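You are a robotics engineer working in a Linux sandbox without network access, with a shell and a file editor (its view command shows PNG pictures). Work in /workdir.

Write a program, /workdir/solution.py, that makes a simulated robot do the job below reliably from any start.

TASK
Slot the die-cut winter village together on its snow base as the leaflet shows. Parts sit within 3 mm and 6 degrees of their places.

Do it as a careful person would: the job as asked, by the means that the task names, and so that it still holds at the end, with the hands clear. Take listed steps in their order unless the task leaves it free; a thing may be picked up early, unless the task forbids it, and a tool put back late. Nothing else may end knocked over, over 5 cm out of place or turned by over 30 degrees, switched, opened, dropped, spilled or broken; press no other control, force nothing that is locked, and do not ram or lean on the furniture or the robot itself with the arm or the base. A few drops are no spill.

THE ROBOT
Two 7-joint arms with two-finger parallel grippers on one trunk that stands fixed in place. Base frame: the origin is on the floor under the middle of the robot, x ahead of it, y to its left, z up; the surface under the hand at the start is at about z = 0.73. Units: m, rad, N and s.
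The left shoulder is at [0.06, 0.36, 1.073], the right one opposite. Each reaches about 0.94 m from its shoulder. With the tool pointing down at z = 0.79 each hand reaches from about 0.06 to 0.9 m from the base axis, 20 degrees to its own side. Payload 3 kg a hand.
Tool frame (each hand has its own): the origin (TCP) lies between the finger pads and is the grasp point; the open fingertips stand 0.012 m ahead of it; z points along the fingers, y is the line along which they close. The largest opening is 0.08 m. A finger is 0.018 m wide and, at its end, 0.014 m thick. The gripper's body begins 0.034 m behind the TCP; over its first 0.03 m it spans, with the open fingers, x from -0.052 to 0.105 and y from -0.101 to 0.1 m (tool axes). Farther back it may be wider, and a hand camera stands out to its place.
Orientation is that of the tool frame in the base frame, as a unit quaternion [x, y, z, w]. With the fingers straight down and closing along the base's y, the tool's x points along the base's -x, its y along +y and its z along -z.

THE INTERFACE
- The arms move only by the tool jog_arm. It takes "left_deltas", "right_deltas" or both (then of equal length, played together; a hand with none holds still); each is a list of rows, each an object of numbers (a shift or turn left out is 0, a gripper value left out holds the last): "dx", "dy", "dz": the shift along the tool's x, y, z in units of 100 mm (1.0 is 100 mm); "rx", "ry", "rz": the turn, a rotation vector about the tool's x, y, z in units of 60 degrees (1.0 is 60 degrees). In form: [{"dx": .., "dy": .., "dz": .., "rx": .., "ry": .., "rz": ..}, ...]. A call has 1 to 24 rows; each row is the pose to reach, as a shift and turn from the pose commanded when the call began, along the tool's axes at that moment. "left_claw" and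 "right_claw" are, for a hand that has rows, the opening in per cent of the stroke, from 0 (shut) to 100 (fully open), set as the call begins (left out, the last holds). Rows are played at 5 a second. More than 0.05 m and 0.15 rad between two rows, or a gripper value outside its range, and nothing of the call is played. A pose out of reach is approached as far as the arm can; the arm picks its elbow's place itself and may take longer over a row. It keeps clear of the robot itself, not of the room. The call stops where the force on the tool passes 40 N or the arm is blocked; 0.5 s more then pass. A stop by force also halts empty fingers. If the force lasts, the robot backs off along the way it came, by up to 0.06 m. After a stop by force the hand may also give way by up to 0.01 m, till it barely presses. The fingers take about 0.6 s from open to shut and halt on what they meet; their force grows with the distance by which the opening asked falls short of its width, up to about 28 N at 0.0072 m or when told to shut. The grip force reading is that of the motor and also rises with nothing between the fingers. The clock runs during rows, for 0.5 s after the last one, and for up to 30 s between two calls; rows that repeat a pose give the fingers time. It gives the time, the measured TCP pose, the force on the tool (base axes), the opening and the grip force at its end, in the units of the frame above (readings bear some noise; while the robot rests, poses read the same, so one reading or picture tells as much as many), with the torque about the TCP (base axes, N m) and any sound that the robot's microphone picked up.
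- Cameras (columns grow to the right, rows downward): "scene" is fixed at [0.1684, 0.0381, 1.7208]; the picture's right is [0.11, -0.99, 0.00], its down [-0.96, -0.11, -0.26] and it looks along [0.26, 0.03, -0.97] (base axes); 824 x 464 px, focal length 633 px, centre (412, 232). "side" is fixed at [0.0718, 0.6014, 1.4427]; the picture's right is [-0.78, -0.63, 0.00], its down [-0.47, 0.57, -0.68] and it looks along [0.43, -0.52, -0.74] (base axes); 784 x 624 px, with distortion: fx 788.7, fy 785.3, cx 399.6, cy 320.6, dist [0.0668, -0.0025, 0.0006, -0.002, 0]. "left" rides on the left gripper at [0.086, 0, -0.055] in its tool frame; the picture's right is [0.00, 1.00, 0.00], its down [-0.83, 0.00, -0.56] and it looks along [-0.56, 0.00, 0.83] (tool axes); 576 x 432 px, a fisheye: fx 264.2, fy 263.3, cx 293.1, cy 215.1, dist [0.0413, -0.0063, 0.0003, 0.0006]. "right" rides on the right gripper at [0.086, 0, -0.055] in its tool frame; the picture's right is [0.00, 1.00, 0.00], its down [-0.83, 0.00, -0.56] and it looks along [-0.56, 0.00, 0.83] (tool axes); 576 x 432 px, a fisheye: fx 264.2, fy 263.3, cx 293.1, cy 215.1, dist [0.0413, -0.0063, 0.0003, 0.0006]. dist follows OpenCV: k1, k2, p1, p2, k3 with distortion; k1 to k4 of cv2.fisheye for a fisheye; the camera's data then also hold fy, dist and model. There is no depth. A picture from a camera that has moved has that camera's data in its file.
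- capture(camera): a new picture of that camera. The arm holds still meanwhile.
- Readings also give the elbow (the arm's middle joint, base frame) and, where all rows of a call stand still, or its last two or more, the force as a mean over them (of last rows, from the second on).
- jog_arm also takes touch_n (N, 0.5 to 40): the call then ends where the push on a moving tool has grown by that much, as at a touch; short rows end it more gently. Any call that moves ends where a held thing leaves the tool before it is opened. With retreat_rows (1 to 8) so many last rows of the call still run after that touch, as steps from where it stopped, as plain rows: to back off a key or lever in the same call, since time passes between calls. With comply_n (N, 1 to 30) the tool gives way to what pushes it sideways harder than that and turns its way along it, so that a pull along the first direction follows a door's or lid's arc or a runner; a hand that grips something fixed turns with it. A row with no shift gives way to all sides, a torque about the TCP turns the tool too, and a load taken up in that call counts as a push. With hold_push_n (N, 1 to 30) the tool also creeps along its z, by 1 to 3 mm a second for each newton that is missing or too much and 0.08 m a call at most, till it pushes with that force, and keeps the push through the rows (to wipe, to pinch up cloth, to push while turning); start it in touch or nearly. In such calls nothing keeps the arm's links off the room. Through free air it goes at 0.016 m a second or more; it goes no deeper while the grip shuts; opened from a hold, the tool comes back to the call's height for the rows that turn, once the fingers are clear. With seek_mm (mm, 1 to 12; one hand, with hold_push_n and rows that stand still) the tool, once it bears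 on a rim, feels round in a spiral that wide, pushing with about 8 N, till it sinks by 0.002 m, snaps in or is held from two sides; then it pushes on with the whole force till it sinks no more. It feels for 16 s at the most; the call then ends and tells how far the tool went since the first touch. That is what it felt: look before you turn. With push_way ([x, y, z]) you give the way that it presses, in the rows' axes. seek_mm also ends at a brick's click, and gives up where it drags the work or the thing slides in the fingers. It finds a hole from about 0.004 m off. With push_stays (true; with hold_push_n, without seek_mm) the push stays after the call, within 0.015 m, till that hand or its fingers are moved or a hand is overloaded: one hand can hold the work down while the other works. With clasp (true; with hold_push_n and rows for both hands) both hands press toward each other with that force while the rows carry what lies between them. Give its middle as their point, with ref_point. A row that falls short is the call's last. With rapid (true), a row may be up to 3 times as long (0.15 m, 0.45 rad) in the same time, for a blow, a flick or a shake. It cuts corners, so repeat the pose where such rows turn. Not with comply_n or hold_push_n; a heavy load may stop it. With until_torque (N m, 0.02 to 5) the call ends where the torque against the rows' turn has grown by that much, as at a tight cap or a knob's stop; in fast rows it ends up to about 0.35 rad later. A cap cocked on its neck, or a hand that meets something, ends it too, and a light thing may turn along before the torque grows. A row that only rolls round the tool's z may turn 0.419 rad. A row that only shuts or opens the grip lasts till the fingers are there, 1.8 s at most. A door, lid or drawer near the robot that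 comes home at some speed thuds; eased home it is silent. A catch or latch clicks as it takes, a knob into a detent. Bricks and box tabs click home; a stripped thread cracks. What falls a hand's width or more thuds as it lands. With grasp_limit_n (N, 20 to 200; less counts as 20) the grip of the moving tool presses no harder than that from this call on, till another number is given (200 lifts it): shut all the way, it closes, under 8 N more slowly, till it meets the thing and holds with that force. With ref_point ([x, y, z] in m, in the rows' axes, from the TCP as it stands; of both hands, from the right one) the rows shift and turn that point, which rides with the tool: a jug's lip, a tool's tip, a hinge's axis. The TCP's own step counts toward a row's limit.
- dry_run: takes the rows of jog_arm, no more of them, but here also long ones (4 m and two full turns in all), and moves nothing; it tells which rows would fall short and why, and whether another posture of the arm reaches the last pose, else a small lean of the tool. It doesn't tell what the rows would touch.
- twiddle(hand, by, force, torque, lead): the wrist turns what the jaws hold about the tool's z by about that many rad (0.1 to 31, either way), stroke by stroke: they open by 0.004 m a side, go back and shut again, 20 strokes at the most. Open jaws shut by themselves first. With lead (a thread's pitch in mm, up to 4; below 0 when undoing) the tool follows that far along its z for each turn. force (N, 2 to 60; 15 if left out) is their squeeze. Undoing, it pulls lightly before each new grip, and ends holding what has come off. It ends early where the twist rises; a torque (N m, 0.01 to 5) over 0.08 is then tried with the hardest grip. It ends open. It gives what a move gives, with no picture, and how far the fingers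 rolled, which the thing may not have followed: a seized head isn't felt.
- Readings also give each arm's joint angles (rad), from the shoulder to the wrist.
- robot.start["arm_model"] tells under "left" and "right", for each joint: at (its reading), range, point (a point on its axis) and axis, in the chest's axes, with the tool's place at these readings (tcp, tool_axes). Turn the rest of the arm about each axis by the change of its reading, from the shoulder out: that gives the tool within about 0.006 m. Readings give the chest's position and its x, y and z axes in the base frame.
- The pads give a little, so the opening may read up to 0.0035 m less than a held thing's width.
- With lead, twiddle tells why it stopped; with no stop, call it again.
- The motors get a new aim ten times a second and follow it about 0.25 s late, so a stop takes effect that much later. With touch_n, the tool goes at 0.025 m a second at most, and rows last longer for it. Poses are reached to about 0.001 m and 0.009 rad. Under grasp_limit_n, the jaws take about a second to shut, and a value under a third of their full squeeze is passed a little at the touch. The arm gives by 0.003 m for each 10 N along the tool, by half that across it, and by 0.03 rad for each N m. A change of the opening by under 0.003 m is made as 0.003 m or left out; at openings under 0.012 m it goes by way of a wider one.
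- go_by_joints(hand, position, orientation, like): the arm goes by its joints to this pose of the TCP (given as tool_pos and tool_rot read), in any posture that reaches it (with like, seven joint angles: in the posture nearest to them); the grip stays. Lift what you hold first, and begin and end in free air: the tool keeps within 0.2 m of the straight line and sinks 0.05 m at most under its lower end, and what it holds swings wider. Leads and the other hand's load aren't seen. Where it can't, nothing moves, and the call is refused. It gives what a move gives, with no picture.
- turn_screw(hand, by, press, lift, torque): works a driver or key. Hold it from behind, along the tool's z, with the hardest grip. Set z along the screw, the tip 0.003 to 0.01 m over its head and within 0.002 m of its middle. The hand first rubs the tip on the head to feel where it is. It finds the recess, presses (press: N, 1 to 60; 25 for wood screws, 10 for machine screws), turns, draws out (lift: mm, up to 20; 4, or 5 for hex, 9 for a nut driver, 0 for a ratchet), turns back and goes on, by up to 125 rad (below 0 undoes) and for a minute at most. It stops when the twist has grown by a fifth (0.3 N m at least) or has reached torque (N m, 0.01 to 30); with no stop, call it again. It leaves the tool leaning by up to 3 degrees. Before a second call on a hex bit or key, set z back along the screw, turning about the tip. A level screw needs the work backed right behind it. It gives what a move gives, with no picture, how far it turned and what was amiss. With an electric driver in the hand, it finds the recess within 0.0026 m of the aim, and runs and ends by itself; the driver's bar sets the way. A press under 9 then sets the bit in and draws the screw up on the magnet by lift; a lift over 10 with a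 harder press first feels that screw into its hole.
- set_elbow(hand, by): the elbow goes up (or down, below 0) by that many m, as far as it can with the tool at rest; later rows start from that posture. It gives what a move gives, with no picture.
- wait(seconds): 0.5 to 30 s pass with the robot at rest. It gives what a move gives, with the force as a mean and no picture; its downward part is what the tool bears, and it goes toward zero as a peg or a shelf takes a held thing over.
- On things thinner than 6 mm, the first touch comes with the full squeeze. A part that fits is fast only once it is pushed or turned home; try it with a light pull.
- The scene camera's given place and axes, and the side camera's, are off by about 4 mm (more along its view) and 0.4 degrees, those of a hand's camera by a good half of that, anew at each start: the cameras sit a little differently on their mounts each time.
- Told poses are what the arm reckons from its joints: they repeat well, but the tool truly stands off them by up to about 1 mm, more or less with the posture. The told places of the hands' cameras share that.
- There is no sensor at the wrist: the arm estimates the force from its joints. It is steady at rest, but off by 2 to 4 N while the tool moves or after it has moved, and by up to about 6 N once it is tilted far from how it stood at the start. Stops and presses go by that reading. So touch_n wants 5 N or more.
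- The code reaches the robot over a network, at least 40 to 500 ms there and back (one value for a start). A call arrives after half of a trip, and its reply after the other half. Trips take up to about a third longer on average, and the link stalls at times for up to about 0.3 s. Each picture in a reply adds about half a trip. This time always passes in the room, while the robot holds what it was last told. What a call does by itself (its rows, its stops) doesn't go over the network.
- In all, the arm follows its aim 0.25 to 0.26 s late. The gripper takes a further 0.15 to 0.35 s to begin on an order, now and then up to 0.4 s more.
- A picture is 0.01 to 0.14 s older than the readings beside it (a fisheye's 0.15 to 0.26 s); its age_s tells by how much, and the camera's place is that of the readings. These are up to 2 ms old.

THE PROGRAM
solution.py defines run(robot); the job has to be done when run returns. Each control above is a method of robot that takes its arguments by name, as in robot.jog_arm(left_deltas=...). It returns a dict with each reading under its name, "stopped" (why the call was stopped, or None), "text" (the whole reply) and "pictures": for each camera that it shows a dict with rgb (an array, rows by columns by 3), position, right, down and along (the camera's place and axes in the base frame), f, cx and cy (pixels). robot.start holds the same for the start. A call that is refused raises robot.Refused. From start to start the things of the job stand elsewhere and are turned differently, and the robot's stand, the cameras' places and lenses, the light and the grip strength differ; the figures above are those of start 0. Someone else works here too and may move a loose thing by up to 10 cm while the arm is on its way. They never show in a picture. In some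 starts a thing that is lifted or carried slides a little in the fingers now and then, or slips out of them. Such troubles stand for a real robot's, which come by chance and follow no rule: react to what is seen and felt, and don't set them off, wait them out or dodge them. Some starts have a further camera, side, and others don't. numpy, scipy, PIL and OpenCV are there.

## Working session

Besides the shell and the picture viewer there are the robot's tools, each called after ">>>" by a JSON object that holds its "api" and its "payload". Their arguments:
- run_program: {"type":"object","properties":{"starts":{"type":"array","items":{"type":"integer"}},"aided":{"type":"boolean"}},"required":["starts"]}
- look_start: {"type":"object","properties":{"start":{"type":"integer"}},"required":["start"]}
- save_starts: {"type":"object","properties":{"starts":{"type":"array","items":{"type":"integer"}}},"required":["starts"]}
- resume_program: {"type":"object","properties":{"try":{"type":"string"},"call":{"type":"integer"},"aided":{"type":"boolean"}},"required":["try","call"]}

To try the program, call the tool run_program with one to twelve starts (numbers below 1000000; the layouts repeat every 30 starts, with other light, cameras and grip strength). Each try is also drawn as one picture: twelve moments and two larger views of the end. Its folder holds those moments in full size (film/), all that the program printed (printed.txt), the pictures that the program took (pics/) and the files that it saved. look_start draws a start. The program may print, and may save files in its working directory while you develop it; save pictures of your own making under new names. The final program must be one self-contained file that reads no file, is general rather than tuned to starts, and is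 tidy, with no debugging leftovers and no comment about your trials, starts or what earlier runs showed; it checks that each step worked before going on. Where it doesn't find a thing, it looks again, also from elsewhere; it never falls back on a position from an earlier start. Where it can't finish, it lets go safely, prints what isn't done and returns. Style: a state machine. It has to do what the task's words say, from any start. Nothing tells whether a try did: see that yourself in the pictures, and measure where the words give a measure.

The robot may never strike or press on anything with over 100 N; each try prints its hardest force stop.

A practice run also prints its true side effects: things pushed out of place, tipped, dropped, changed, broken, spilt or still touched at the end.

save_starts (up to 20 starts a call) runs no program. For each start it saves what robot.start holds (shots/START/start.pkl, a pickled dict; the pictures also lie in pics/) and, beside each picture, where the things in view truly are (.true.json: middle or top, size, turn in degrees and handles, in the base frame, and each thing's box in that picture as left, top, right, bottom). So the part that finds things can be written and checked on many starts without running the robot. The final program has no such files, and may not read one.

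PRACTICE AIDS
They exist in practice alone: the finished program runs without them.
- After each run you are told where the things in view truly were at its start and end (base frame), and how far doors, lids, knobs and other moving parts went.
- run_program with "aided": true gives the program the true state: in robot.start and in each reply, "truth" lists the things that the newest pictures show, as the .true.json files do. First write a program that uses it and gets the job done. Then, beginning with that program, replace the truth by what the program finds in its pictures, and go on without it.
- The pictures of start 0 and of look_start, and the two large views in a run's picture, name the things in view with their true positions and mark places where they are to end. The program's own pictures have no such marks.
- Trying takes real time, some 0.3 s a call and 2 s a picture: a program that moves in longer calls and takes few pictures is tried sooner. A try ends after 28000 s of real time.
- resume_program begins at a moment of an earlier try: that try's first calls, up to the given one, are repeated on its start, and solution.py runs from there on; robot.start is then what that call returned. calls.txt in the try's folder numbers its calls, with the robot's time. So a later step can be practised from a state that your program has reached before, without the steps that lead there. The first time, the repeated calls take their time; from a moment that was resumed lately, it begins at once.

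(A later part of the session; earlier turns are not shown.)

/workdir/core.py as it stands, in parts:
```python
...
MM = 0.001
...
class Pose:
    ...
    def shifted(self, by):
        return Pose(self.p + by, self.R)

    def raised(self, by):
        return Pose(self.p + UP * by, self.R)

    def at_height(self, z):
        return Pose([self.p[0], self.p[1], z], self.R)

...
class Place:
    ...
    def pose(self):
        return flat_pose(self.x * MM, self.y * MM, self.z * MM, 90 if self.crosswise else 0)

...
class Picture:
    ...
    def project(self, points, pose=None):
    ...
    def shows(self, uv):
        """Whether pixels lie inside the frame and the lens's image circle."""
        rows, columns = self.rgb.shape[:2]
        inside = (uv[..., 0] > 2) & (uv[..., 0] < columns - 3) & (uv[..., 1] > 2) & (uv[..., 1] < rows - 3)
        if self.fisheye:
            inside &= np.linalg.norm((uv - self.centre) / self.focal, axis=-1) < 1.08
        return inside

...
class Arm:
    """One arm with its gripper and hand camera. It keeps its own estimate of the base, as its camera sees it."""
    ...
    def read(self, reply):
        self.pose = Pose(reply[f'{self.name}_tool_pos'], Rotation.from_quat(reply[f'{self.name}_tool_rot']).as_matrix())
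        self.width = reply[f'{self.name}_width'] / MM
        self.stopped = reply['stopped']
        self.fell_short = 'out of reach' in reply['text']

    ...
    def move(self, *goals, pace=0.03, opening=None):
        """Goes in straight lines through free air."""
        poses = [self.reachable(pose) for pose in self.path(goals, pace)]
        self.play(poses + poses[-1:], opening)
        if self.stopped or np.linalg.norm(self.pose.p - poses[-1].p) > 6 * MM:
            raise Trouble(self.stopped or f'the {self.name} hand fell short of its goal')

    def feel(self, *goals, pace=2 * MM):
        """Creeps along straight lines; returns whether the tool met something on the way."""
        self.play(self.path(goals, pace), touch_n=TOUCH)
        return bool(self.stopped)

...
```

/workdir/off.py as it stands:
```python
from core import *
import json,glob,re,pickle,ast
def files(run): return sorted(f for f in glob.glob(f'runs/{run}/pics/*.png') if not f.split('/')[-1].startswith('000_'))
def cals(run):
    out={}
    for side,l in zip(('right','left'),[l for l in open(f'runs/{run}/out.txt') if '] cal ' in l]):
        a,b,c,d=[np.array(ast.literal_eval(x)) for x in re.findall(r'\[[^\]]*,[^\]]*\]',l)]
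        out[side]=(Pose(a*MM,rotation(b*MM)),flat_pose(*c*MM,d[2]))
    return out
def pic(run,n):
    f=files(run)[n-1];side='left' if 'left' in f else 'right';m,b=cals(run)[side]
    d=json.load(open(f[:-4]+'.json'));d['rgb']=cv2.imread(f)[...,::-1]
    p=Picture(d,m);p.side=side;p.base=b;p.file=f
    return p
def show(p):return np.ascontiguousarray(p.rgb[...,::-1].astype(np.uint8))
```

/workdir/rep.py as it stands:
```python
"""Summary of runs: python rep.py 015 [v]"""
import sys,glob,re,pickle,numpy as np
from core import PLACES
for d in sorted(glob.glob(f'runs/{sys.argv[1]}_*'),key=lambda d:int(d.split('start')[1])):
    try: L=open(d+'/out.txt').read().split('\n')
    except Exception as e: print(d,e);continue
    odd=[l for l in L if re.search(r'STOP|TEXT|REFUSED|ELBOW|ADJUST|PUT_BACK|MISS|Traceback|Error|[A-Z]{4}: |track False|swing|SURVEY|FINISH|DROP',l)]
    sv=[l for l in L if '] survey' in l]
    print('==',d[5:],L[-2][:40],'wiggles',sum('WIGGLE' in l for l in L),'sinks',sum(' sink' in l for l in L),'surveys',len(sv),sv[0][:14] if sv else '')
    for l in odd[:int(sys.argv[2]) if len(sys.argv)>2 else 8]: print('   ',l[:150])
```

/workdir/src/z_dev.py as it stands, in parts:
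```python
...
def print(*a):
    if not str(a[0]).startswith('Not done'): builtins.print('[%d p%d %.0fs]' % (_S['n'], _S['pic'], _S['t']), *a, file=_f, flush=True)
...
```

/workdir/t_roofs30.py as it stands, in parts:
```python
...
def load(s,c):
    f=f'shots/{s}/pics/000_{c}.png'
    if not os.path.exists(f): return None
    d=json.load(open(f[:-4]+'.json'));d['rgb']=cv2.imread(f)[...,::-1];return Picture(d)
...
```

>>> {"api": "run_program", "payload": {"starts": [36,38,39,41,42,43,44,45], "aided": true}}

```text
start 36: the program ran to its end; ended at 1137 s after 627 calls; force stops 0; side effects: none; picture: runs/016_start36/film.png
truly, at the start (base frame, m): night sky backdrop middle [0.61, 0.317, 0.798], turned -90.0 degrees; red cottage side middle [0.4, 0.36, 0.768], turned -90.0 degrees; red cottage gable middle [0.47, 0.274, 0.78], turned -90.0 degrees; red cottage side middle [0.4, -0.272, 0.768], turned -90.0 degrees; red cottage gable middle [0.61, -0.25, 0.78], turned -90.0 degrees; blue cottage side middle [0.4, 0.274, 0.768], turned -90.0 degrees; blue cottage gable middle [0.54, 0.36, 0.78], turned -90.0 degrees; blue cottage side middle [0.4, -0.142, 0.768], turned -90.0 degrees; blue cottage gable middle [0.47, -0.164, 0.78], turned -90.0 degrees; green forked fir half middle [0.47, 0.36, 0.78], turned -90.0 degrees; teal starred fir half middle [0.54, 0.274, 0.786], turned -90.0 degrees; green forked fir half middle [0.54, -0.164, 0.78], turned -90.0 degrees; teal starred fir half middle [0.61, -0.164, 0.786], turned -90.0 degrees; green forked fir half middle [0.47, -0.25, 0.78], turned -90.0 degrees; teal starred fir half middle [0.54, -0.25, 0.786], turned -90.0 degrees; board snowman middle [0.4, -0.207, 0.776], turned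 -90.0 degrees
truly, at the end (base frame, m): night sky backdrop middle [0.591, 0.056, 0.8], turned -90.0 degrees; red cottage side middle [0.539, 0.126, 0.77], turned 0.0 degrees; red cottage gable middle [0.561, 0.104, 0.782], turned -90.0 degrees; red cottage side middle [0.539, 0.081, 0.77], turned -180.0 degrees; red cottage gable middle [0.516, 0.104, 0.782], turned -90.0 degrees; blue cottage side middle [0.539, 0.03, 0.77], turned 0.0 degrees; blue cottage gable middle [0.516, 0.008, 0.782], turned -90.0 degrees; blue cottage side middle [0.539, -0.015, 0.77], turned 180.0 degrees; blue cottage gable middle [0.561, 0.008, 0.782], turned -90.0 degrees; green forked fir half middle [0.561, 0.168, 0.782], turned -90.0 degrees; teal starred fir half middle [0.56, 0.168, 0.797], turned 0.0 degrees; green forked fir half middle [0.561, -0.056, 0.782], turned -90.0 degrees; teal starred fir half middle [0.561, -0.056, 0.797], turned 179.0 degrees; green forked fir half middle [0.501, 0.163, 0.782], turned -90.0 degrees; teal starred fir half middle [0.581, -0.245, 0.757], turned -94.0 degrees; board snowman middle [0.497, -0.051, 0.778], turned -90.0 degrees

start 38: the program ran to its end; ended at 67 s after 33 calls; force stops 1, the hardest at 40 N; side effects: none; picture: runs/016_start38/film.png
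truly, at the start (base frame, m): night sky backdrop middle [0.61, 0.317, 0.798], turned -90.0 degrees; red cottage side middle [0.4, 0.36, 0.768], turned -90.0 degrees; red cottage gable middle [0.47, 0.274, 0.78], turned -90.0 degrees; red cottage side middle [0.4, -0.272, 0.768], turned -90.0 degrees; red cottage gable middle [0.61, -0.25, 0.78], turned -90.0 degrees; blue cottage side middle [0.4, 0.274, 0.768], turned -90.0 degrees; blue cottage gable middle [0.54, 0.36, 0.78], turned -90.0 degrees; blue cottage side middle [0.4, -0.142, 0.768], turned -90.0 degrees; blue cottage gable middle [0.47, -0.164, 0.78], turned -90.0 degrees; green forked fir half middle [0.47, 0.36, 0.78], turned -90.0 degrees; teal starred fir half middle [0.54, 0.274, 0.786], turned -90.0 degrees; green forked fir half middle [0.54, -0.164, 0.78], turned -90.0 degrees; teal starred fir half middle [0.61, -0.164, 0.786], turned -90.0 degrees; green forked fir half middle [0.47, -0.25, 0.78], turned -90.0 degrees; teal starred fir half middle [0.54, -0.25, 0.786], turned -90.0 degrees; board snowman middle [0.4, -0.207, 0.776], turned -90.0 degrees
truly, at the end (base frame, m): night sky backdrop middle [0.61, 0.317, 0.798], turned -90.0 degrees; red cottage side middle [0.4, 0.36, 0.768], turned -90.0 degrees; red cottage gable middle [0.47, 0.274, 0.78], turned -90.0 degrees; red cottage side middle [0.4, -0.272, 0.768], turned -90.0 degrees; red cottage gable middle [0.61, -0.25, 0.78], turned -90.0 degrees; blue cottage side middle [0.4, 0.274, 0.768], turned -90.0 degrees; blue cottage gable middle [0.54, 0.36, 0.78], turned -90.0 degrees; blue cottage side middle [0.4, -0.142, 0.768], turned -90.0 degrees; blue cottage gable middle [0.47, -0.164, 0.78], turned -90.0 degrees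; green forked fir half middle [0.47, 0.36, 0.78], turned -90.0 degrees; teal starred fir half middle [0.54, 0.274, 0.786], turned -90.0 degrees; green forked fir half middle [0.54, -0.164, 0.78], turned -90.0 degrees; teal starred fir half middle [0.61, -0.164, 0.786], turned -90.0 degrees; green forked fir half middle [0.47, -0.25, 0.78], turned -90.0 degrees; teal starred fir half middle [0.54, -0.25, 0.786], turned -90.0 degrees; board snowman middle [0.4, -0.207, 0.776], turned -90.0 degrees

start 39: the program ran to its end; ended at 907 s after 453 calls; force stops 1, the hardest at 40 N; side effects: none; picture: runs/016_start39/film.png
truly, at the start (base frame, m): night sky backdrop middle [0.56, 0.267, 0.798], turned -90.0 degrees; red cottage side middle [0.35, 0.31, 0.768], turned -90.0 degrees; red cottage gable middle [0.42, 0.224, 0.78], turned -90.0 degrees; red cottage side middle [0.35, -0.322, 0.768], turned -90.0 degrees; red cottage gable middle [0.56, -0.3, 0.78], turned -90.0 degrees; blue cottage side middle [0.35, 0.224, 0.768], turned -90.0 degrees; blue cottage gable middle [0.49, 0.31, 0.78], turned -90.0 degrees; blue cottage side middle [0.35, -0.192, 0.768], turned -90.0 degrees; blue cottage gable middle [0.42, -0.214, 0.78], turned -90.0 degrees; green forked fir half middle [0.42, 0.31, 0.78], turned -90.0 degrees; teal starred fir half middle [0.49, 0.224, 0.786], turned -90.0 degrees; green forked fir half middle [0.49, -0.214, 0.78], turned -90.0 degrees; teal starred fir half middle [0.56, -0.214, 0.786], turned -90.0 degrees; green forked fir half middle [0.42, -0.3, 0.78], turned -90.0 degrees; teal starred fir half middle [0.49, -0.3, 0.786], turned -90.0 degrees; board snowman middle [0.35, -0.257, 0.776], turned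 -90.0 degrees
truly, at the end (base frame, m): night sky backdrop middle [0.538, 0.005, 0.8], turned -90.0 degrees; red cottage side middle [0.488, 0.076, 0.77], turned 0.0 degrees; red cottage gable middle [0.511, 0.054, 0.782], turned -90.0 degrees; red cottage side middle [0.488, 0.031, 0.77], turned -180.0 degrees; red cottage gable middle [0.466, 0.054, 0.782], turned -90.0 degrees; blue cottage side middle [0.488, -0.02, 0.77], turned 0.0 degrees; blue cottage gable middle [0.466, -0.043, 0.782], turned -90.0 degrees; blue cottage side middle [0.488, -0.065, 0.77], turned -180.0 degrees; blue cottage gable middle [0.511, -0.042, 0.782], turned -90.0 degrees; green forked fir half middle [0.51, 0.118, 0.782], turned -90.0 degrees; teal starred fir half middle [0.51, 0.118, 0.797], turned 0.0 degrees; green forked fir half middle [0.511, -0.106, 0.782], turned -90.0 degrees; teal starred fir half middle [0.511, -0.106, 0.797], turned -180.0 degrees; green forked fir half middle [0.45, 0.114, 0.782], turned -90.0 degrees; teal starred fir half middle [0.45, 0.114, 0.797], turned 180.0 degrees; board snowman middle [0.447, -0.101, 0.778], turned -90.0 degrees

start 41: the program ran to its end; ended at 738 s after 433 calls; force stops 0; side effects: none; picture: runs/016_start41/film.png
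truly, at the start (base frame, m): night sky backdrop middle [0.61, 0.267, 0.798], turned -90.0 degrees; red cottage side middle [0.4, 0.31, 0.768], turned -90.0 degrees; red cottage gable middle [0.47, 0.224, 0.78], turned -90.0 degrees; red cottage side middle [0.4, -0.322, 0.768], turned -90.0 degrees; red cottage gable middle [0.61, -0.3, 0.78], turned -90.0 degrees; blue cottage side middle [0.4, 0.224, 0.768], turned -90.0 degrees; blue cottage gable middle [0.54, 0.31, 0.78], turned -90.0 degrees; blue cottage side middle [0.4, -0.192, 0.768], turned -90.0 degrees; blue cottage gable middle [0.47, -0.214, 0.78], turned -90.0 degrees; green forked fir half middle [0.47, 0.31, 0.78], turned -90.0 degrees; teal starred fir half middle [0.54, 0.224, 0.786], turned -90.0 degrees; green forked fir half middle [0.54, -0.214, 0.78], turned -90.0 degrees; teal starred fir half middle [0.61, -0.214, 0.786], turned -90.0 degrees; green forked fir half middle [0.47, -0.3, 0.78], turned -90.0 degrees; teal starred fir half middle [0.54, -0.3, 0.786], turned -90.0 degrees; board snowman middle [0.4, -0.257, 0.776], turned -90.0 degrees
truly, at the end (base frame, m): night sky backdrop middle [0.588, 0.005, 0.8], turned -90.0 degrees; red cottage side middle [0.538, 0.075, 0.77], turned 0.0 degrees; red cottage gable middle [0.561, 0.053, 0.782], turned -90.0 degrees; red cottage side middle [0.538, 0.03, 0.77], turned 180.0 degrees; red cottage gable middle [0.516, 0.053, 0.782], turned -90.0 degrees; blue cottage side middle [0.539, -0.021, 0.77], turned 0.0 degrees; blue cottage gable middle [0.516, -0.043, 0.782], turned -90.0 degrees; blue cottage side middle [0.539, -0.065, 0.77], turned -180.0 degrees; blue cottage gable middle [0.561, -0.043, 0.782], turned -90.0 degrees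; green forked fir half middle [0.56, 0.117, 0.782], turned -90.0 degrees; teal starred fir half middle [0.56, 0.117, 0.797], turned 0.0 degrees; green forked fir half middle [0.56, -0.107, 0.782], turned -90.0 degrees; teal starred fir half middle [0.56, -0.107, 0.797], turned -180.0 degrees; green forked fir half middle [0.5, 0.113, 0.782], turned -90.0 degrees; teal starred fir half middle [0.501, 0.113, 0.797], turned -180.0 degrees; board snowman middle [0.496, -0.101, 0.778], turned -90.0 degrees

start 42: the program ran to its end; ended at 777 s after 444 calls; force stops 1, the hardest at 40 N; side effects: none; picture: runs/016_start42/film.png
truly, at the start (base frame, m): night sky backdrop middle [0.56, 0.317, 0.798], turned -90.0 degrees; red cottage side middle [0.35, 0.36, 0.768], turned -90.0 degrees; red cottage gable middle [0.42, 0.274, 0.78], turned -90.0 degrees; red cottage side middle [0.35, -0.272, 0.768], turned -90.0 degrees; red cottage gable middle [0.56, -0.25, 0.78], turned -90.0 degrees; blue cottage side middle [0.35, 0.274, 0.768], turned -90.0 degrees; blue cottage gable middle [0.49, 0.36, 0.78], turned -90.0 degrees; blue cottage side middle [0.35, -0.142, 0.768], turned -90.0 degrees; blue cottage gable middle [0.42, -0.164, 0.78], turned -90.0 degrees; green forked fir half middle [0.42, 0.36, 0.78], turned -90.0 degrees; teal starred fir half middle [0.49, 0.274, 0.786], turned -90.0 degrees; green forked fir half middle [0.49, -0.164, 0.78], turned -90.0 degrees; teal starred fir half middle [0.56, -0.164, 0.786], turned -90.0 degrees; green forked fir half middle [0.42, -0.25, 0.78], turned -90.0 degrees; teal starred fir half middle [0.49, -0.25, 0.786], turned -90.0 degrees; board snowman middle [0.35, -0.207, 0.776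], turned -90.0 degrees
truly, at the end (base frame, m): night sky backdrop middle [0.538, 0.056, 0.8], turned -90.0 degrees; red cottage side middle [0.489, 0.126, 0.77], turned 0.0 degrees; red cottage gable middle [0.511, 0.104, 0.782], turned -90.0 degrees; red cottage side middle [0.489, 0.081, 0.77], turned -180.0 degrees; red cottage gable middle [0.466, 0.103, 0.782], turned -90.0 degrees; blue cottage side middle [0.489, 0.03, 0.77], turned 0.0 degrees; blue cottage gable middle [0.466, 0.008, 0.782], turned -90.0 degrees; blue cottage side middle [0.489, -0.015, 0.77], turned -180.0 degrees; blue cottage gable middle [0.511, 0.007, 0.782], turned -90.0 degrees; green forked fir half middle [0.51, 0.167, 0.782], turned -90.0 degrees; teal starred fir half middle [0.511, 0.167, 0.797], turned 0.0 degrees; green forked fir half middle [0.511, -0.056, 0.782], turned -90.0 degrees; teal starred fir half middle [0.51, -0.056, 0.797], turned -180.0 degrees; green forked fir half middle [0.451, 0.163, 0.782], turned -90.0 degrees; teal starred fir half middle [0.451, 0.163, 0.797], turned -180.0 degrees; board snowman middle [0.447, -0.051, 0.778], turned -90.0 degrees

start 43: the program ran to its end; ended at 1067 s after 536 calls; force stops 0; side effects: none; picture: runs/016_start43/film.png
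truly, at the start (base frame, m): night sky backdrop middle [0.56, 0.267, 0.798], turned -90.0 degrees; red cottage side middle [0.35, 0.31, 0.768], turned -90.0 degrees; red cottage gable middle [0.42, 0.224, 0.78], turned -90.0 degrees; red cottage side middle [0.35, -0.322, 0.768], turned -90.0 degrees; red cottage gable middle [0.56, -0.3, 0.78], turned -90.0 degrees; blue cottage side middle [0.35, 0.224, 0.768], turned -90.0 degrees; blue cottage gable middle [0.49, 0.31, 0.78], turned -90.0 degrees; blue cottage side middle [0.35, -0.192, 0.768], turned -90.0 degrees; blue cottage gable middle [0.42, -0.214, 0.78], turned -90.0 degrees; green forked fir half middle [0.42, 0.31, 0.78], turned -90.0 degrees; teal starred fir half middle [0.49, 0.224, 0.786], turned -90.0 degrees; green forked fir half middle [0.49, -0.214, 0.78], turned -90.0 degrees; teal starred fir half middle [0.56, -0.214, 0.786], turned -90.0 degrees; green forked fir half middle [0.42, -0.3, 0.78], turned -90.0 degrees; teal starred fir half middle [0.49, -0.3, 0.786], turned -90.0 degrees; board snowman middle [0.35, -0.257, 0.776], turned -90.0 degrees
truly, at the end (base frame, m): night sky backdrop middle [0.537, 0.005, 0.8], turned -90.0 degrees; red cottage side middle [0.488, 0.076, 0.77], turned 0.0 degrees; red cottage gable middle [0.511, 0.053, 0.782], turned -90.0 degrees; red cottage side middle [0.488, 0.031, 0.77], turned 180.0 degrees; red cottage gable middle [0.466, 0.053, 0.782], turned -90.0 degrees; blue cottage side middle [0.488, -0.02, 0.77], turned 0.0 degrees; blue cottage gable middle [0.466, -0.043, 0.782], turned -90.0 degrees; blue cottage side middle [0.489, -0.065, 0.77], turned 180.0 degrees; blue cottage gable middle [0.511, -0.043, 0.782], turned -90.0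 degrees; green forked fir half middle [0.51, 0.117, 0.782], turned -90.0 degrees; teal starred fir half middle [0.51, 0.117, 0.797], turned 0.0 degrees; green forked fir half middle [0.51, -0.107, 0.782], turned -90.0 degrees; teal starred fir half middle [0.51, -0.106, 0.797], turned 180.0 degrees; green forked fir half middle [0.45, 0.114, 0.782], turned -90.0 degrees; teal starred fir half middle [0.45, 0.114, 0.797], turned 180.0 degrees; board snowman middle [0.447, -0.1, 0.778], turned -90.0 degrees

start 44: the program ran to its end; ended at 500 s after 240 calls; force stops 1, the hardest at 40 N; side effects: none; picture: runs/016_start44/film.png
truly, at the start (base frame, m): night sky backdrop middle [0.56, 0.317, 0.798], turned -90.0 degrees; red cottage side middle [0.35, 0.36, 0.768], turned -90.0 degrees; red cottage gable middle [0.42, 0.274, 0.78], turned -90.0 degrees; red cottage side middle [0.35, -0.272, 0.768], turned -90.0 degrees; red cottage gable middle [0.56, -0.25, 0.78], turned -90.0 degrees; blue cottage side middle [0.35, 0.274, 0.768], turned -90.0 degrees; blue cottage gable middle [0.49, 0.36, 0.78], turned -90.0 degrees; blue cottage side middle [0.35, -0.142, 0.768], turned -90.0 degrees; blue cottage gable middle [0.42, -0.164, 0.78], turned -90.0 degrees; green forked fir half middle [0.42, 0.36, 0.78], turned -90.0 degrees; teal starred fir half middle [0.49, 0.274, 0.786], turned -90.0 degrees; green forked fir half middle [0.49, -0.164, 0.78], turned -90.0 degrees; teal starred fir half middle [0.56, -0.164, 0.786], turned -90.0 degrees; green forked fir half middle [0.42, -0.25, 0.78], turned -90.0 degrees; teal starred fir half middle [0.49, -0.25, 0.786], turned -90.0 degrees; board snowman middle [0.35, -0.207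, 0.776], turned -90.0 degrees
truly, at the end (base frame, m): night sky backdrop middle [0.538, 0.056, 0.8], turned -90.0 degrees; red cottage side middle [0.35, 0.36, 0.768], turned -90.0 degrees; red cottage gable middle [0.42, 0.274, 0.78], turned -90.0 degrees; red cottage side middle [0.35, -0.272, 0.768], turned -90.0 degrees; red cottage gable middle [0.56, -0.25, 0.78], turned -90.0 degrees; blue cottage side middle [0.35, 0.274, 0.768], turned -90.0 degrees; blue cottage gable middle [0.49, 0.36, 0.78], turned -90.0 degrees; blue cottage side middle [0.35, -0.142, 0.768], turned -90.0 degrees; blue cottage gable middle [0.42, -0.164, 0.78], turned -90.0 degrees; green forked fir half middle [0.42, 0.36, 0.78], turned -90.0 degrees; teal starred fir half middle [0.49, 0.274, 0.786], turned -90.0 degrees; green forked fir half middle [0.49, -0.164, 0.78], turned -90.0 degrees; teal starred fir half middle [0.56, -0.164, 0.786], turned -90.0 degrees; green forked fir half middle [0.42, -0.25, 0.78], turned -90.0 degrees; teal starred fir half middle [0.49, -0.25, 0.786], turned -90.0 degrees; board snowman middle [0.406, -0.128, 0.756], turned -97.0 degrees

start 45: the program ran to its end; ended at 858 s after 496 calls; force stops 0; side effects: none; picture: runs/016_start45/film.png
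truly, at the start (base frame, m): night sky backdrop middle [0.61, 0.267, 0.798], turned -90.0 degrees; red cottage side middle [0.4, 0.31, 0.768], turned -90.0 degrees; red cottage gable middle [0.47, 0.224, 0.78], turned -90.0 degrees; red cottage side middle [0.4, -0.322, 0.768], turned -90.0 degrees; red cottage gable middle [0.61, -0.3, 0.78], turned -90.0 degrees; blue cottage side middle [0.4, 0.224, 0.768], turned -90.0 degrees; blue cottage gable middle [0.54, 0.31, 0.78], turned -90.0 degrees; blue cottage side middle [0.4, -0.192, 0.768], turned -90.0 degrees; blue cottage gable middle [0.47, -0.214, 0.78], turned -90.0 degrees; green forked fir half middle [0.47, 0.31, 0.78], turned -90.0 degrees; teal starred fir half middle [0.54, 0.224, 0.786], turned -90.0 degrees; green forked fir half middle [0.54, -0.214, 0.78], turned -90.0 degrees; teal starred fir half middle [0.61, -0.214, 0.786], turned -90.0 degrees; green forked fir half middle [0.47, -0.3, 0.78], turned -90.0 degrees; teal starred fir half middle [0.54, -0.3, 0.786], turned -90.0 degrees; board snowman middle [0.4, -0.257, 0.776], turned -90.0 degrees
truly, at the end (base frame, m): night sky backdrop middle [0.588, 0.005, 0.8], turned -90.0 degrees; red cottage side middle [0.539, 0.076, 0.77], turned 0.0 degrees; red cottage gable middle [0.562, 0.053, 0.782], turned -90.0 degrees; red cottage side middle [0.54, 0.031, 0.77], turned 180.0 degrees; red cottage gable middle [0.517, 0.053, 0.782], turned -90.0 degrees; blue cottage side middle [0.539, -0.021, 0.77], turned 0.0 degrees; blue cottage gable middle [0.517, -0.043, 0.782], turned -90.0 degrees; blue cottage side middle [0.539, -0.065, 0.77], turned -180.0 degrees; blue cottage gable middle [0.562, -0.043, 0.782], turned -90.0 degrees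; green forked fir half middle [0.561, 0.117, 0.782], turned -90.0 degrees; teal starred fir half middle [0.562, 0.117, 0.797], turned 0.0 degrees; green forked fir half middle [0.562, -0.107, 0.782], turned -90.0 degrees; teal starred fir half middle [0.562, -0.107, 0.797], turned -180.0 degrees; green forked fir half middle [0.501, 0.113, 0.782], turned -90.0 degrees; teal starred fir half middle [0.501, 0.113, 0.797], turned -179.0 degrees; board snowman middle [0.498, -0.101, 0.778], turned -90.0 degrees
```

```bash
cd /workdir; python rep.py 016 9
```

```text
== 016_start36 [627 p107 1137s] cpu 125 wiggles 3 sinks 17 surveys 4 [52 p15 102s] 
    [126 p26 230s]   MISS [-0.5, 0.6, 8.1]
    [128 p26 233s]   MISS [0.5, 0.4, 8.0]
    [413 p70 724s]   MISS [-0.4, -0.3, 9.8]
    [418 p70 739s]   MISS [-0.0, 0.2, 9.1]
    [420 p70 747s]   MISS [-0.5, -0.6, 30.3]
    [422 p70 753s]   MISS [-0.5, 0.6, 36.2]
    [427 p70 768s]   MISS [0.7, 0.1, 10.1]
    [429 p70 775s]   MISS [-0.4, -0.2, 30.1]
    [431 p70 782s]   MISS [0.5, -0.0, 30.2]
== 016_start38 [33 p10 67s] cpu 7 wiggles 0 sinks 0 surveys 0 
    [31 p10 62s] STOP stopped in row 1 (left hand): the force on the tool passed its limit at 40 N (the readings are from after the stop); the commanded p
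    [31 p10 62s] CALIBRATE: stopped in row 1 (left hand): the force on the tool passed its limit at 40 N (the readings are from after the stop); the comma
== 016_start39 [453 p75 907s] cpu 28 wiggles 2 sinks 20 surveys 1 [48 p14 103s] 
    [30 p10 66s] STOP stopped in row 13 (left hand): the force on the tool passed its limit at 40 N (the readings are from after the stop); the commanded 
    [188 p35 376s]   swing left [0.57, 0.46, 1.12] err [-0.5, 1.9, 0.6] q[-0.08, -0.12, -0.11, 2.07, -0.02, 1.19, -1.75] elb[0.1, 0.37, 1.4]
    [387 p66 764s]   MISS [0.9, 0.4, 10.3]
    [389 p66 772s]   MISS [-0.2, -0.2, 30.1]
    [414 p69 830s]   MISS [0.3, 0.1, 9.9]
    [416 p69 838s]   MISS [0.5, -0.1, 29.9]
    [435 p73 876s] ADJUST backdrop at (53, 0)
    [445 p74 893s] ADJUST backdrop at (53, 0)
== 016_start41 [433 p74 738s] cpu 28 wiggles 2 sinks 19 surveys 1 [48 p14 90s] s
    [425 p73 727s] ADJUST backdrop at (53, 0)
== 016_start42 [444 p75 777s] cpu 35 wiggles 3 sinks 19 surveys 1 [52 p15 103s] 
    [30 p10 58s] STOP stopped in row 14 (left hand): the force on the tool passed its limit at 40 N (the readings are from after the stop); the commanded 
    [415 p70 724s]   MISS [-0.4, -0.6, 9.4]
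    [417 p70 732s]   MISS [0.0, 0.2, 29.7]
    [436 p74 765s] ADJUST backdrop at (53, 0)
== 016_start43 [536 p80 1067s] cpu 32 wiggles 3 sinks 20 surveys 1 [52 p15 109s] 
    [268 p48 516s]   MISS [0.6, 0.0, 7.1]
    [270 p48 521s]   MISS [-0.1, 0.3, 7.4]
    [272 p48 527s]   MISS [0.0, 0.1, 7.2]
    [274 p48 533s]   MISS [-0.4, -0.9, 7.6]
    [276 p48 539s]   MISS [0.3, 0.8, 7.0]
    [278 p48 545s]   MISS [0.0, 0.0, 6.9]
    [280 p48 551s]   MISS [0.6, 0.1, 7.0]
    [282 p48 557s]   MISS [-0.8, 0.0, 6.8]
    [284 p48 563s]   MISS [0.3, -0.1, 7.0]
== 016_start44 [240 p55 500s] cpu 150 wiggles 0 sinks 1 surveys 4 [52 p15 106s] 
    [30 p10 62s] STOP stopped in row 15 (left hand): the force on the tool passed its limit at 40 N (the readings are from after the stop); the commanded 
    [66 p17 135s]   MISS [0.8, 0.3, 7.8]
    [84 p19 167s] STOP stopped in row 9 (right hand): the held thing left the tool; the commanded pose is now the measured one
    [84 p19 167s] TEXT heard: thud
    [84 p19 167s] CARRY: stopped in row 9 (right hand): the held thing left the tool; the commanded pose is now the measured one
== 016_start45 [496 p78 858s] cpu 32 wiggles 4 sinks 22 surveys 1 [52 p15 98s] s
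    [106 p23 189s]   MISS [0.2, -0.2, 8.2]
    [108 p23 192s]   MISS [0.1, 0.6, 8.3]
    [110 p23 194s]   MISS [0.1, 0.3, 8.0]
    [112 p23 197s]   MISS [0.3, -0.6, 8.1]
    [177 p32 312s]   MISS [0.4, 0.5, 8.4]
    [179 p32 315s]   MISS [-0.1, -0.1, 8.2]
    [181 p32 318s]   MISS [0.1, 0.4, 8.3]
    [183 p32 321s]   MISS [-0.3, -0.5, 8.2]
    [367 p61 625s]   MISS [0.9, -0.2, 8.6]
```

```bash
cd /workdir; cat > lg.py <<'E'
"""python lg.py run from to : the calls' readings"""
import sys,pickle,numpy as np
L=pickle.load(open(f'runs/{sys.argv[1]}/log.pkl','rb'));a,b=map(int,sys.argv[2:4]);h=sys.argv[4] if len(sys.argv)>4 else None
for n,name,kw,o in L:
    if a<=n<=b and name!='capture':
        for s in ([h] if h else ['left','right']):
            print(n,name[:4],s[0],{k[-8:]:(round(v,1) if isinstance(v,float) else v) for k,v in kw.items() if k not in('position','orientation','like','hand')},round(o['t'],1),o[s+'_tool_pos'],'F',o[s+'_wrist_force'],'w',o[s+'_width'],(o['stopped'] or '')[:70])
E
python lg.py 016_start38 27 32 left; python lg.py 016_start39 29 31 left;python lg.py 016_start42 29 31 left; python lg.py 016_start41 29 31 left; python lg.py 016_start39 14 16 right; grep -h '] cal \|feel' runs/016_start39/out.txt | head -4
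```

```text
27 jog_ l {} 55.4 [0.506, 0.113, 0.8824] F [-0.7, 0.9, 1.5] w 0.0196 
29 jog_ l {'eft_claw': 0.0} 58.0 [0.4899, 0.1136, 0.7862] F [-0.3, 1.3, -1.0] w 0.0 
30 jog_ l {'touch_n': 8.0} 61.6 [0.4899, 0.1132, 0.7703] F [-0.2, 2.0, 0.2] w 0.0 stopped in row 15 (left hand): the force on the tool changed by as muc
31 jog_ l {} 62.4 [0.4898, 0.1134, 0.7702] F [-0.6, 0.8, -0.9] w 0.006 stopped in row 1 (left hand): the force on the tool passed its limit a
32 jog_ l {} 64.7 [0.4901, 0.1136, 0.9675] F [1.1, 3.5, -0.4] w 0.0 
29 jog_ l {'eft_claw': 0.0} 62.4 [0.4371, 0.0654, 0.7865] F [-0.7, 1.5, 1.3] w 0.0 
30 jog_ l {'touch_n': 8.0} 65.7 [0.437, 0.0658, 0.7707] F [1.4, 0.4, 0.8] w 0.0 stopped in row 13 (left hand): the force on the tool passed its limit 
31 jog_ l {} 67.5 [0.4377, 0.0659, 0.8687] F [-0.7, 1.4, 1.4] w 0.0 
29 jog_ l {'eft_claw': 0.0} 54.8 [0.4391, 0.1128, 0.7881] F [-1.0, -1.1, 0.1] w 0.0 
30 jog_ l {'touch_n': 8.0} 58.0 [0.4388, 0.1133, 0.7704] F [0.3, -0.3, -2.3] w 0.01 stopped in row 14 (left hand): the force on the tool passed its limit 
31 jog_ l {} 59.6 [0.4388, 0.1123, 0.8707] F [-1.7, 0.1, -2.1] w 0.0 
29 jog_ l {'eft_claw': 0.0} 54.4 [0.4911, 0.0646, 0.7877] F [0.3, -0.4, -0.2] w 0.0 
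30 jog_ l {'touch_n': 8.0} 58.0 [0.4908, 0.0641, 0.7703] F [-1.0, -1.7, -0.4] w 0.0 stopped in row 16 (left hand): the force on the tool changed by as muc
31 jog_ l {} 59.6 [0.4905, 0.0652, 0.8699] F [-0.3, -0.7, 0.1] w 0.0 
14 jog_ r {'touch_n': 8.0} 32.7 [0.4404, -0.0566, 0.7699] F [0.6, 1.2, -0.9] w 0.0 stopped in row 16 (right hand): the force on the tool changed by as mu
15 jog_ r {} 34.5 [0.4401, -0.0556, 0.8703] F [0.6, 1.7, -0.9] w 0.0 
16 jog_ r {} 36.4 [0.4404, -0.0561, 0.9677] F [0.3, 1.5, -0.9] w 0.0 
[14 p5 33s]   feel True rest [-0.2, -0.2, 16.2] F [0.6, 1.2, -0.9] w 0.0
[15 p5 34s] cal [0.2, 2.2, 2.3] [-0.3, 4.9, -3.1] [484.4, 6.8, 757.9] [0.09, 0.12, 0.04] 0.16
[30 p10 66s]   feel True rest [-0.5, 0.2, 19.0] F [1.4, 0.4, 0.8] w 0.0
[31 p10 68s] cal [1.3, 2.1, -0.9] [0.6, 1.5, 0.9] [484.2, 4.5, 758.7] [0.12, -0.02, 0.09] 0.14
```

```bash
cd /workdir; python - <<'E'
import pickle
for r,ns in (('38',(30,31)),('42',(30,))):
    L=pickle.load(open(f'runs/016_start{r}/log.pkl','rb'))
    for n,name,kw,o in L:
        if n in ns: print(r,n,'\n'.join(l for l in o['text'].split('\n') if not l.startswith(('right','chest','truth')))[:900]);print()
E
grep -l "passed its limit" runs/01[0-5]*/out.txt
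```

```text
38 30 t: 61.6
left_tool_pos: [0.4899, 0.1132, 0.7703]
left_tool_rot: [0.711, 0.703, -0.001, 0.001]
left_wrist_force: [-0.2, 2.0, 0.2]
left_moment: [-0.11, -0.01, -0.03]
left_width: 0.0
left_gripper_force: 31.8
left_joint angles: [0.044, 0.513, 0.396, 2.349, -0.557, 0.365, -0.663]
left_elbow: [0.2798, 0.3181, 1.3109]
left joints allow a turn about the tool's z of: [3.316, -3.84]
stopped in row 15 (left hand): the force on the tool changed by as much as was asked; the commanded pose now lies on the row's line, as far along as the tool got

38 31 t: 62.4
left_tool_pos: [0.4898, 0.1134, 0.7702]
left_tool_rot: [0.711, 0.703, 0.001, 0.001]
left_wrist_force: [-0.6, 0.8, -0.9]
left_moment: [-0.09, -0.1, -0.06]
left_width: 0.006
left_gripper_force: 4.7
left_joint angles: [0.045, 0.511, 0.394, 2.351, -0.559, 0.361, -0.66]
left_elbow: [0.279, 0.318, 1.311]
left joints allow a turn about the tool's z of: [3.316, -3.84]
stops so far: 1, the hardest at 40 N
stopped in row 1 (left hand): the force on the tool passed its limit at 40 N (the readings are from after the stop); the commanded pose is now the measured one

42 30 t: 58.0
left_tool_pos: [0.4388, 0.1133, 0.7704]
left_tool_rot: [0.707, 0.708, 0.0, 0.0]
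left_wrist_force: [0.3, -0.3, -2.3]
left_moment: [0.24, 0.0, -0.09]
left_width: 0.01
left_gripper_force: 0.0
left_joint angles: [0.349, 0.403, 0.173, 2.515, -0.29, 0.237, -0.778]
left_elbow: [0.2421, 0.2787, 1.332]
left joints allow a turn about the tool's z of: [3.491, -3.84]
stops so far: 1, the hardest at 40 N
stopped in row 14 (left hand): the force on the tool passed its limit at 40 N (the readings are from after the stop); the commanded pose is now the measured one
```

```bash
cd /workdir; sed -n '/^\[40[0-9] /,$p' runs/016_start36/out.txt | cut -c1-140 | grep -v 'feel' | head -44; echo; awk -F'[[ ]' '$2>=255 && $2<=330' runs/016_start43/out.txt | cut -c1-140 | head -50
```

```text
[401 p69 696s] locate starred fir half at (-34, 108) right GRASP (0.91, 1.0) moved [-0.9, -0.7] yaw 179.7
[404 p69 702s]   grasp w 2.5 hold [-0.0, 0.1, 72.2] F [-0.2, 0.9, 0.7] q[0.26, 0.32, -0.03, 2.42, 0.02, 0.41, -1.36] elb[0.23, -0.32, 1.35]
[408 p70 709s]   track True [-2.05, -0.33] -0.04 [(153, 157)]
[412 p70 722s]   WIGGLE
[413 p70 724s]   MISS [-0.4, -0.3, 9.8]
[417 p70 738s]   WIGGLE
[418 p70 739s]   MISS [-0.0, 0.2, 9.1]
[420 p70 747s]   MISS [-0.5, -0.6, 30.3]
[422 p70 753s]   MISS [-0.5, 0.6, 36.2]
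[426 p70 766s]   WIGGLE
[427 p70 768s]   MISS [0.7, 0.1, 10.1]
[429 p70 775s]   MISS [-0.4, -0.2, 30.1]
[431 p70 782s]   MISS [0.5, -0.0, 30.2]
[433 p70 789s]   MISS [-0.1, 0.3, 29.9]
[435 p70 796s]   MISS [0.2, -0.3, 30.2]
[437 p70 803s]   MISS [-0.6, 0.0, 30.1]
[439 p70 810s]   MISS [0.5, -0.4, 30.3]
[439 p70 810s] INSERT: the starred fir half does not go in
[444 p70 823s]   MISS [-1.3, 0.3, 9.0]
[446 p70 826s]   MISS [0.0, -0.3, 8.7]
[448 p70 829s]   MISS [-0.1, -0.4, 8.9]
[450 p70 832s]   MISS [0.2, 0.1, 9.0]
[452 p70 835s]   MISS [-0.3, -0.1, 8.8]
[454 p70 838s]   MISS [-0.4, -0.1, 9.1]
[456 p70 842s]   MISS [0.4, -0.1, 8.9]
[458 p70 845s]   MISS [0.0, 0.3, 8.9]
[460 p70 848s]   MISS [0.1, 0.0, 8.7]
[462 p70 851s]   MISS [0.0, -0.4, 8.6]
[464 p70 855s]   MISS [-0.7, 0.5, 8.9]
[468 p70 861s] PUT_BACK starred fir half at (-34, 108)
[472 p71 866s] locate starred fir half at (-34, 108) right SURVEY (0.19, 1.0) moved [0.0, 0.0] yaw 179.7
[523 p83 954s] survey 5 min 0.67 ['starred fir half'] [([-180.0, -198.0], 0.69)]
[574 p95 1043s] survey 5 min 0.67 ['starred fir half'] [([-180.0, -198.0], 0.69)]
[625 p107 1132s] survey 5 min 0.67 ['starred fir half'] [([-180.0, -198.0], 0.69)]
[627 p107 1137s] cpu 125

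[258 p47 494s] locate roof at (4, 48) right GRASP (0.84, [(177, 188), (186, 188)]) moved [-0.4, 0.1] yaw -126.2 [-189.4, -76.7, -10.7] [1.0,
[261 p47 500s]   grasp w 2.2 hold [0.0, 0.2, 43.0] F [1.7, 1.5, -1.2] q[0.92, 0.21, -0.01, 2.78, 0.14, 0.14, -1.73] elb[0.15, -0.24, 1.37]
[266 p48 510s]   track True [0.25, -0.33] 0.07 [(226, 228)]
[268 p48 516s]   feel True rest [0.6, 0.0, 9.6] F [2.4, -0.4, 0.6] w 1.7
[268 p48 516s]   MISS [0.6, 0.0, 7.1]
[270 p48 521s]   feel True rest [-0.1, 0.3, 9.9] F [2.4, 0.6, 1.3] w 1.7
[270 p48 521s]   MISS [-0.1, 0.3, 7.4]
[272 p48 527s]   feel True rest [0.0, 0.1, 9.7] F [3.1, 0.5, 0.4] w 1.7
[272 p48 527s]   MISS [0.0, 0.1, 7.2]
[274 p48 533s]   feel True rest [-0.4, -0.9, 10.1] F [2.4, 1.1, 0.0] w 1.7
[274 p48 533s]   MISS [-0.4, -0.9, 7.6]
[276 p48 539s]   feel True rest [0.3, 0.8, 9.5] F [1.9, 0.7, 0.7] w 1.7
[276 p48 539s]   MISS [0.3, 0.8, 7.0]
[278 p48 545s]   feel True rest [0.0, 0.0, 9.4] F [2.7, 0.1, 0.0] w 1.7
[278 p48 545s]   MISS [0.0, 0.0, 6.9]
[280 p48 551s]   feel True rest [0.6, 0.1, 9.5] F [1.6, 0.1, 0.5] w 1.7
[280 p48 551s]   MISS [0.6, 0.1, 7.0]
[282 p48 557s]   feel True rest [-0.8, 0.0, 9.3] F [2.6, 1.4, 0.9] w 1.7
[282 p48 557s]   MISS [-0.8, 0.0, 6.8]
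[284 p48 563s]   feel True rest [0.3, -0.1, 9.5] F [1.8, 0.3, 1.4] w 1.7
[284 p48 563s]   MISS [0.3, -0.1, 7.0]
[286 p48 569s]   feel True rest [-0.7, 0.3, 9.2] F [2.6, 0.1, 2.0] w 1.7
[286 p48 569s]   MISS [-0.7, 0.3, 6.7]
[288 p48 576s]   feel True rest [0.1, -0.3, 9.2] F [2.0, -0.2, 1.1] w 1.7
[288 p48 576s]   MISS [0.1, -0.3, 6.7]
[288 p48 576s] INSERT: the roof does not go in
[293 p48 590s]   feel True rest [0.3, -0.7, 9.6] F [3.5, 0.5, 0.5] w 1.7
[293 p48 590s]   MISS [0.3, -0.7, 7.1]
[295 p48 594s]   feel True rest [-0.1, -0.6, 9.5] F [4.6, 1.3, 1.0] w 1.7
[295 p48 594s]   MISS [-0.1, -0.6, 7.0]
[297 p48 598s]   feel True rest [-0.1, -0.3, 9.4] F [2.7, 1.4, 0.7] w 1.7
[297 p48 598s]   MISS [-0.1, -0.3, 6.9]
[299 p48 601s]   feel True rest [-0.2, 0.0, 9.4] F [1.8, -0.5, -0.6] w 1.7
[299 p48 601s]   MISS [-0.2, 0.0, 6.9]
[301 p48 605s]   feel True rest [-0.4, -0.5, 9.2] F [2.7, 1.1, 1.2] w 1.7
[301 p48 605s]   MISS [-0.4, -0.5, 6.7]
[303 p48 608s]   feel True rest [0.6, -0.1, 9.1] F [2.1, 1.4, 0.2] w 1.7
[303 p48 608s]   MISS [0.6, -0.1, 6.6]
[305 p48 612s]   feel True rest [0.2, -0.2, 9.0] F [2.7, 1.6, -0.1] w 1.7
[305 p48 612s]   MISS [0.2, -0.2, 6.5]
[307 p48 616s]   feel True rest [-0.6, 0.7, 9.0] F [1.7, 1.6, -1.0] w 1.7
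[307 p48 616s]   MISS [-0.6, 0.7, 6.5]
[309 p48 620s]   feel True rest [0.4, -0.9, 8.9] F [2.8, 1.4, 0.1] w 1.7
[309 p48 620s]   MISS [0.4, -0.9, 6.4]
[311 p48 624s]   feel True rest [-0.0, 0.7, 9.3] F [1.1, 1.0, 1.2] w 1.7
[311 p48 624s]   MISS [-0.0, 0.7, 6.8]
[313 p48 628s]   feel True rest [0.1, -0.6, 9.2] F [3.0, 0.3, 2.1] w 1.7
[313 p48 628s]   MISS [0.1, -0.6, 6.7]
[317 p48 635s] PUT_BACK roof at (4, 48)
[323 p50 642s] locate roof at (4, 48) right GRASP (0.81, [(179, 188), (184, 188)]) moved [-6.8, 4.8] yaw -125.7 [-196.2, -71.8, -10.7] [1.0,
```

```bash
cd /workdir; head -c 600 an_slip.py; python - <<'E'
import glob,re
for d in sorted(glob.glob('runs/01[3-6]_*')):
    try: L=open(d+'/out.txt').read().split('\n')
    except: continue
    w=None;name=''
    out=[]
    for l in L:
        m=re.search(r'locate (.*?) (left|right)',l)
        if m: name=m.group(1)
        m=re.search(r'grasp w ([\d.]+)',l)
        if m: w=float(m.group(1));first=True
        m=re.search(r'feel True rest \[.*, ([-\d.]+)\] .* w ([\d.]+)',l)
        if m and w and first:
            first=False
            if abs(float(m.group(2))-w)>0.25 or 3.6<float(m.group(1))<8: out.append((name[:22],w,m.group(2),round(float(m.group(1))-2.5,1)))
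        if 'left the tool' in l and 'STOP' in l: out.append(('DROP',name[:20],l[:40]))
    print(d[5:],out)
E
```

```text
from lib import *
import sys,glob
for d in sorted(glob.glob('runs/007_*')):
    L=pickle.load(open(d+'/log.pkl','rb'))
    print(d, [l.strip()[:150] for l in open(d+'/out.txt') if 'None' not in l or np.abs(np.array(l.split('err [')[1].split(']')[0].split(),float)).max()>6][:3])
    ref=None
    for l in L:
        t=l['tag'].rsplit(' ',1)
        if len(t)<2 or t[1]=='look':continue
        s=l['side'];p=np.array(l['read'][s+'_tool_pos']);R=Rot.from_quat(l['read'][s+'_tool_rot'])
        c=[x for x in l['truth'] if x['name']==t[0]]
        if not c: print('   ',t,'unseen',l['read'][s+'_width']013_start4 [('starred fir half at (2', 3.1, '3.1', 4.3)]
013_start5 [('blue side at (4, -25.5', 2.3, '2.3', 5.2), ('red gable at (-18.5, 4', 2.1, '2.1', 5.3)]
015_start0 [('roof at (4, -48)', 2.1, '2.1', 1.3)]
015_start10 []
015_start2 [('DROP', 'red side at (4, 70.5', '[104 p22 185s] STOP stopped in row 10 (l')]
015_start5 []
016_start36 []
016_start38 []
016_start39 []
016_start41 []
016_start42 []
016_start43 [('roof at (4, 48)', 2.2, '1.7', 7.1)]
016_start44 [('DROP', 'snowman at (-38, -10', '[84 p19 167s] STOP stopped in row 9 (rig')]
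016_start45 []
```

```bash
cd /workdir; python - <<'E'
from off import *
import glob
def crop(run,name,ns):
    L=pickle.load(open(f'runs/{run}/log.pkl','rb'))
    tr=[o['truth'] for n,nm,kw,o in L if nm=='capture']
    best=None
    for n in ns:
        p=pic(run,n)
        uv=p.project(np.array(name))
        d=np.linalg.norm(p.pose.p-name)
        if p.shows(uv) and 50<uv[0]<520 and 50<uv[1]<330 and (best is None or d<best[0]): best=(d,n,p,uv)
    d,n,p,uv=best;print(run,n,round(d,2))
    im=cv2.copyMakeBorder(show(p),100,100,100,100,cv2.BORDER_CONSTANT);x,y=uv.astype(int)+100
    return cv2.resize(im[y-80:y+80,x-100:x+100],None,fx=2.2,fy=2.2,interpolation=cv2.INTER_CUBIC)
ims=[crop('016_start44',[.406,-.128,.756],range(20,32)),crop('016_start36',[.581,-.245,.757],range(71,84)),crop('015_start2',[.476,.271,.767],range(23,35))]
cv2.imwrite('v/drops.png',np.hstack(ims))
E
```

```text
016_start44 28 0.23
016_start36 79 0.21
015_start2 28 0.27
```

View /workdir/v/drops.png

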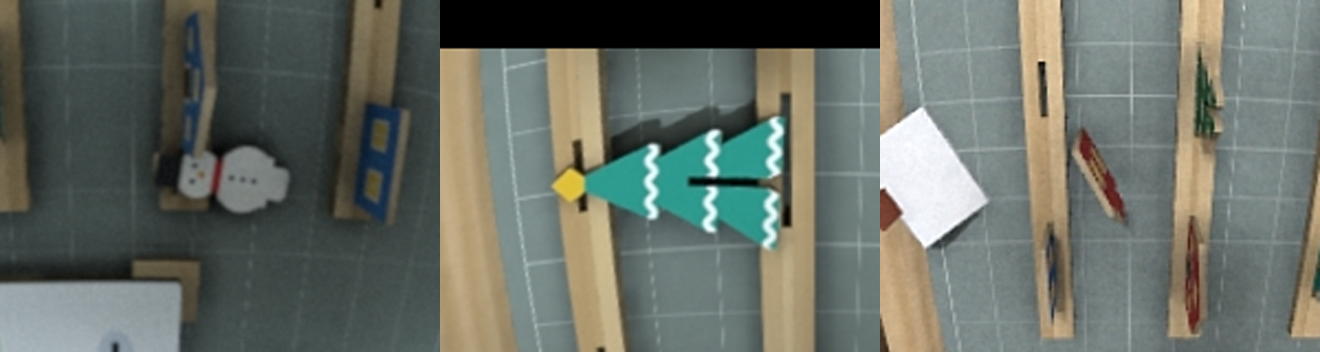

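```bash
cd /workdir; grep -l seek_mm x_*.py t_*.py runs/*/solution.py 2>/dev/null | head -3; sed -n '405,414p' runs/016_start36/calls.txt | cut -c1-150; python lg.py 016_start36 407 418 right | cut -c1-130
cat > x_seek.py <<'E'


def run(robot):
    f = open('out.txt', 'w')
    arm = Arm(robot, 'right')
    top = arm.pose
    def say(*a): print(*a, file=f, flush=True)
    seat = top.raised(-0.062)
    say('top', top.p)
    for dx, dy in ((0, 0), (1.2, 0), (-1.2, 0), (0, 1.0), (0, -1.0), (0, 0), (2, 0), (-2, 0)):
        g = seat.shifted([dx * MM, dy * MM, 0])
        arm.move(arm.aim.at_height(top.p[2]), g.at_height(top.p[2]), pace=6 * MM)
        arm.feel(g.raised(-2.5 * MM))
        h = (arm.pose.p[2] - g.p[2]) / MM
        out = [round(h, 1)]
        for k in range(3):
            if h < 2.5: break
            r = robot.jog_arm(right_deltas=[{}] * 2, hold_push_n=10, seek_mm=3)
            arm.read(r); arm.aim = arm.pose
            h = (arm.pose.p[2] - g.p[2]) / MM
            out += [np.round((arm.pose.p - g.p) / MM, 1).tolist(), r['t'], r['right_wrist_force'], r['text'].split('\n')[-1][:170]]
        say(dx, dy, *out)
E
cat core.py x_seek.py > solution.py
```

```text
405 703.2 s jog_arm
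406 707.6 s jog_arm
407 709.2 s jog_arm
408 709.3 s capture
409 710.6 s jog_arm
410 716.0 s jog_arm
411 718.0 s jog_arm
412 722.0 s jog_arm
413 723.5 s jog_arm
414 726.3 s jog_arm
407 jog_ r {} 709.2 [0.5017, 0.1652, 0.8927] F [0.3, 3.3, 1.1] w 0.0025 
409 jog_ r {} 710.6 [0.4996, 0.1648, 0.8927] F [0.8, 2.9, -0.1] w 0.0025 
410 jog_ r {'touch_n': 8.0} 716.0 [0.5, 0.1641, 0.8459] F [-0.1, 2.2, 0.6] w 0.0025 
411 jog_ r {'touch_n': 8.0} 718.0 [0.5008, 0.1652, 0.8405] F [-0.1, 0.4, 1.8] w 0.0025 stopped in row 7 (right hand): the force on
412 jog_ r {} 722.0 [0.4994, 0.1645, 0.8401] F [0.4, 0.0, 5.2] w 0.0025 
413 jog_ r {'touch_n': 8.0} 723.5 [0.4992, 0.1644, 0.8403] F [0.8, 0.1, 0.8] w 0.0025 stopped in row 5 (right hand): the force on 
414 jog_ r {} 726.3 [0.4969, 0.1644, 0.8924] F [0.8, 1.1, 0.3] w 0.0025 
415 jog_ r {'touch_n': 8.0} 731.7 [0.4971, 0.1647, 0.8459] F [0.3, 1.0, 3.3] w 0.0025 
416 jog_ r {'touch_n': 8.0} 733.6 [0.4976, 0.1649, 0.8405] F [-0.3, 1.9, 2.8] w 0.0025 stopped in row 6 (right hand): the force on
417 jog_ r {} 737.6 [0.4979, 0.1647, 0.8403] F [-0.8, 0.9, 5.9] w 0.0025 
418 jog_ r {'touch_n': 8.0} 739.1 [0.4976, 0.1649, 0.8396] F [-0.2, 1.1, 0.8] w 0.0025 stopped in row 4 (right hand): the force on
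```

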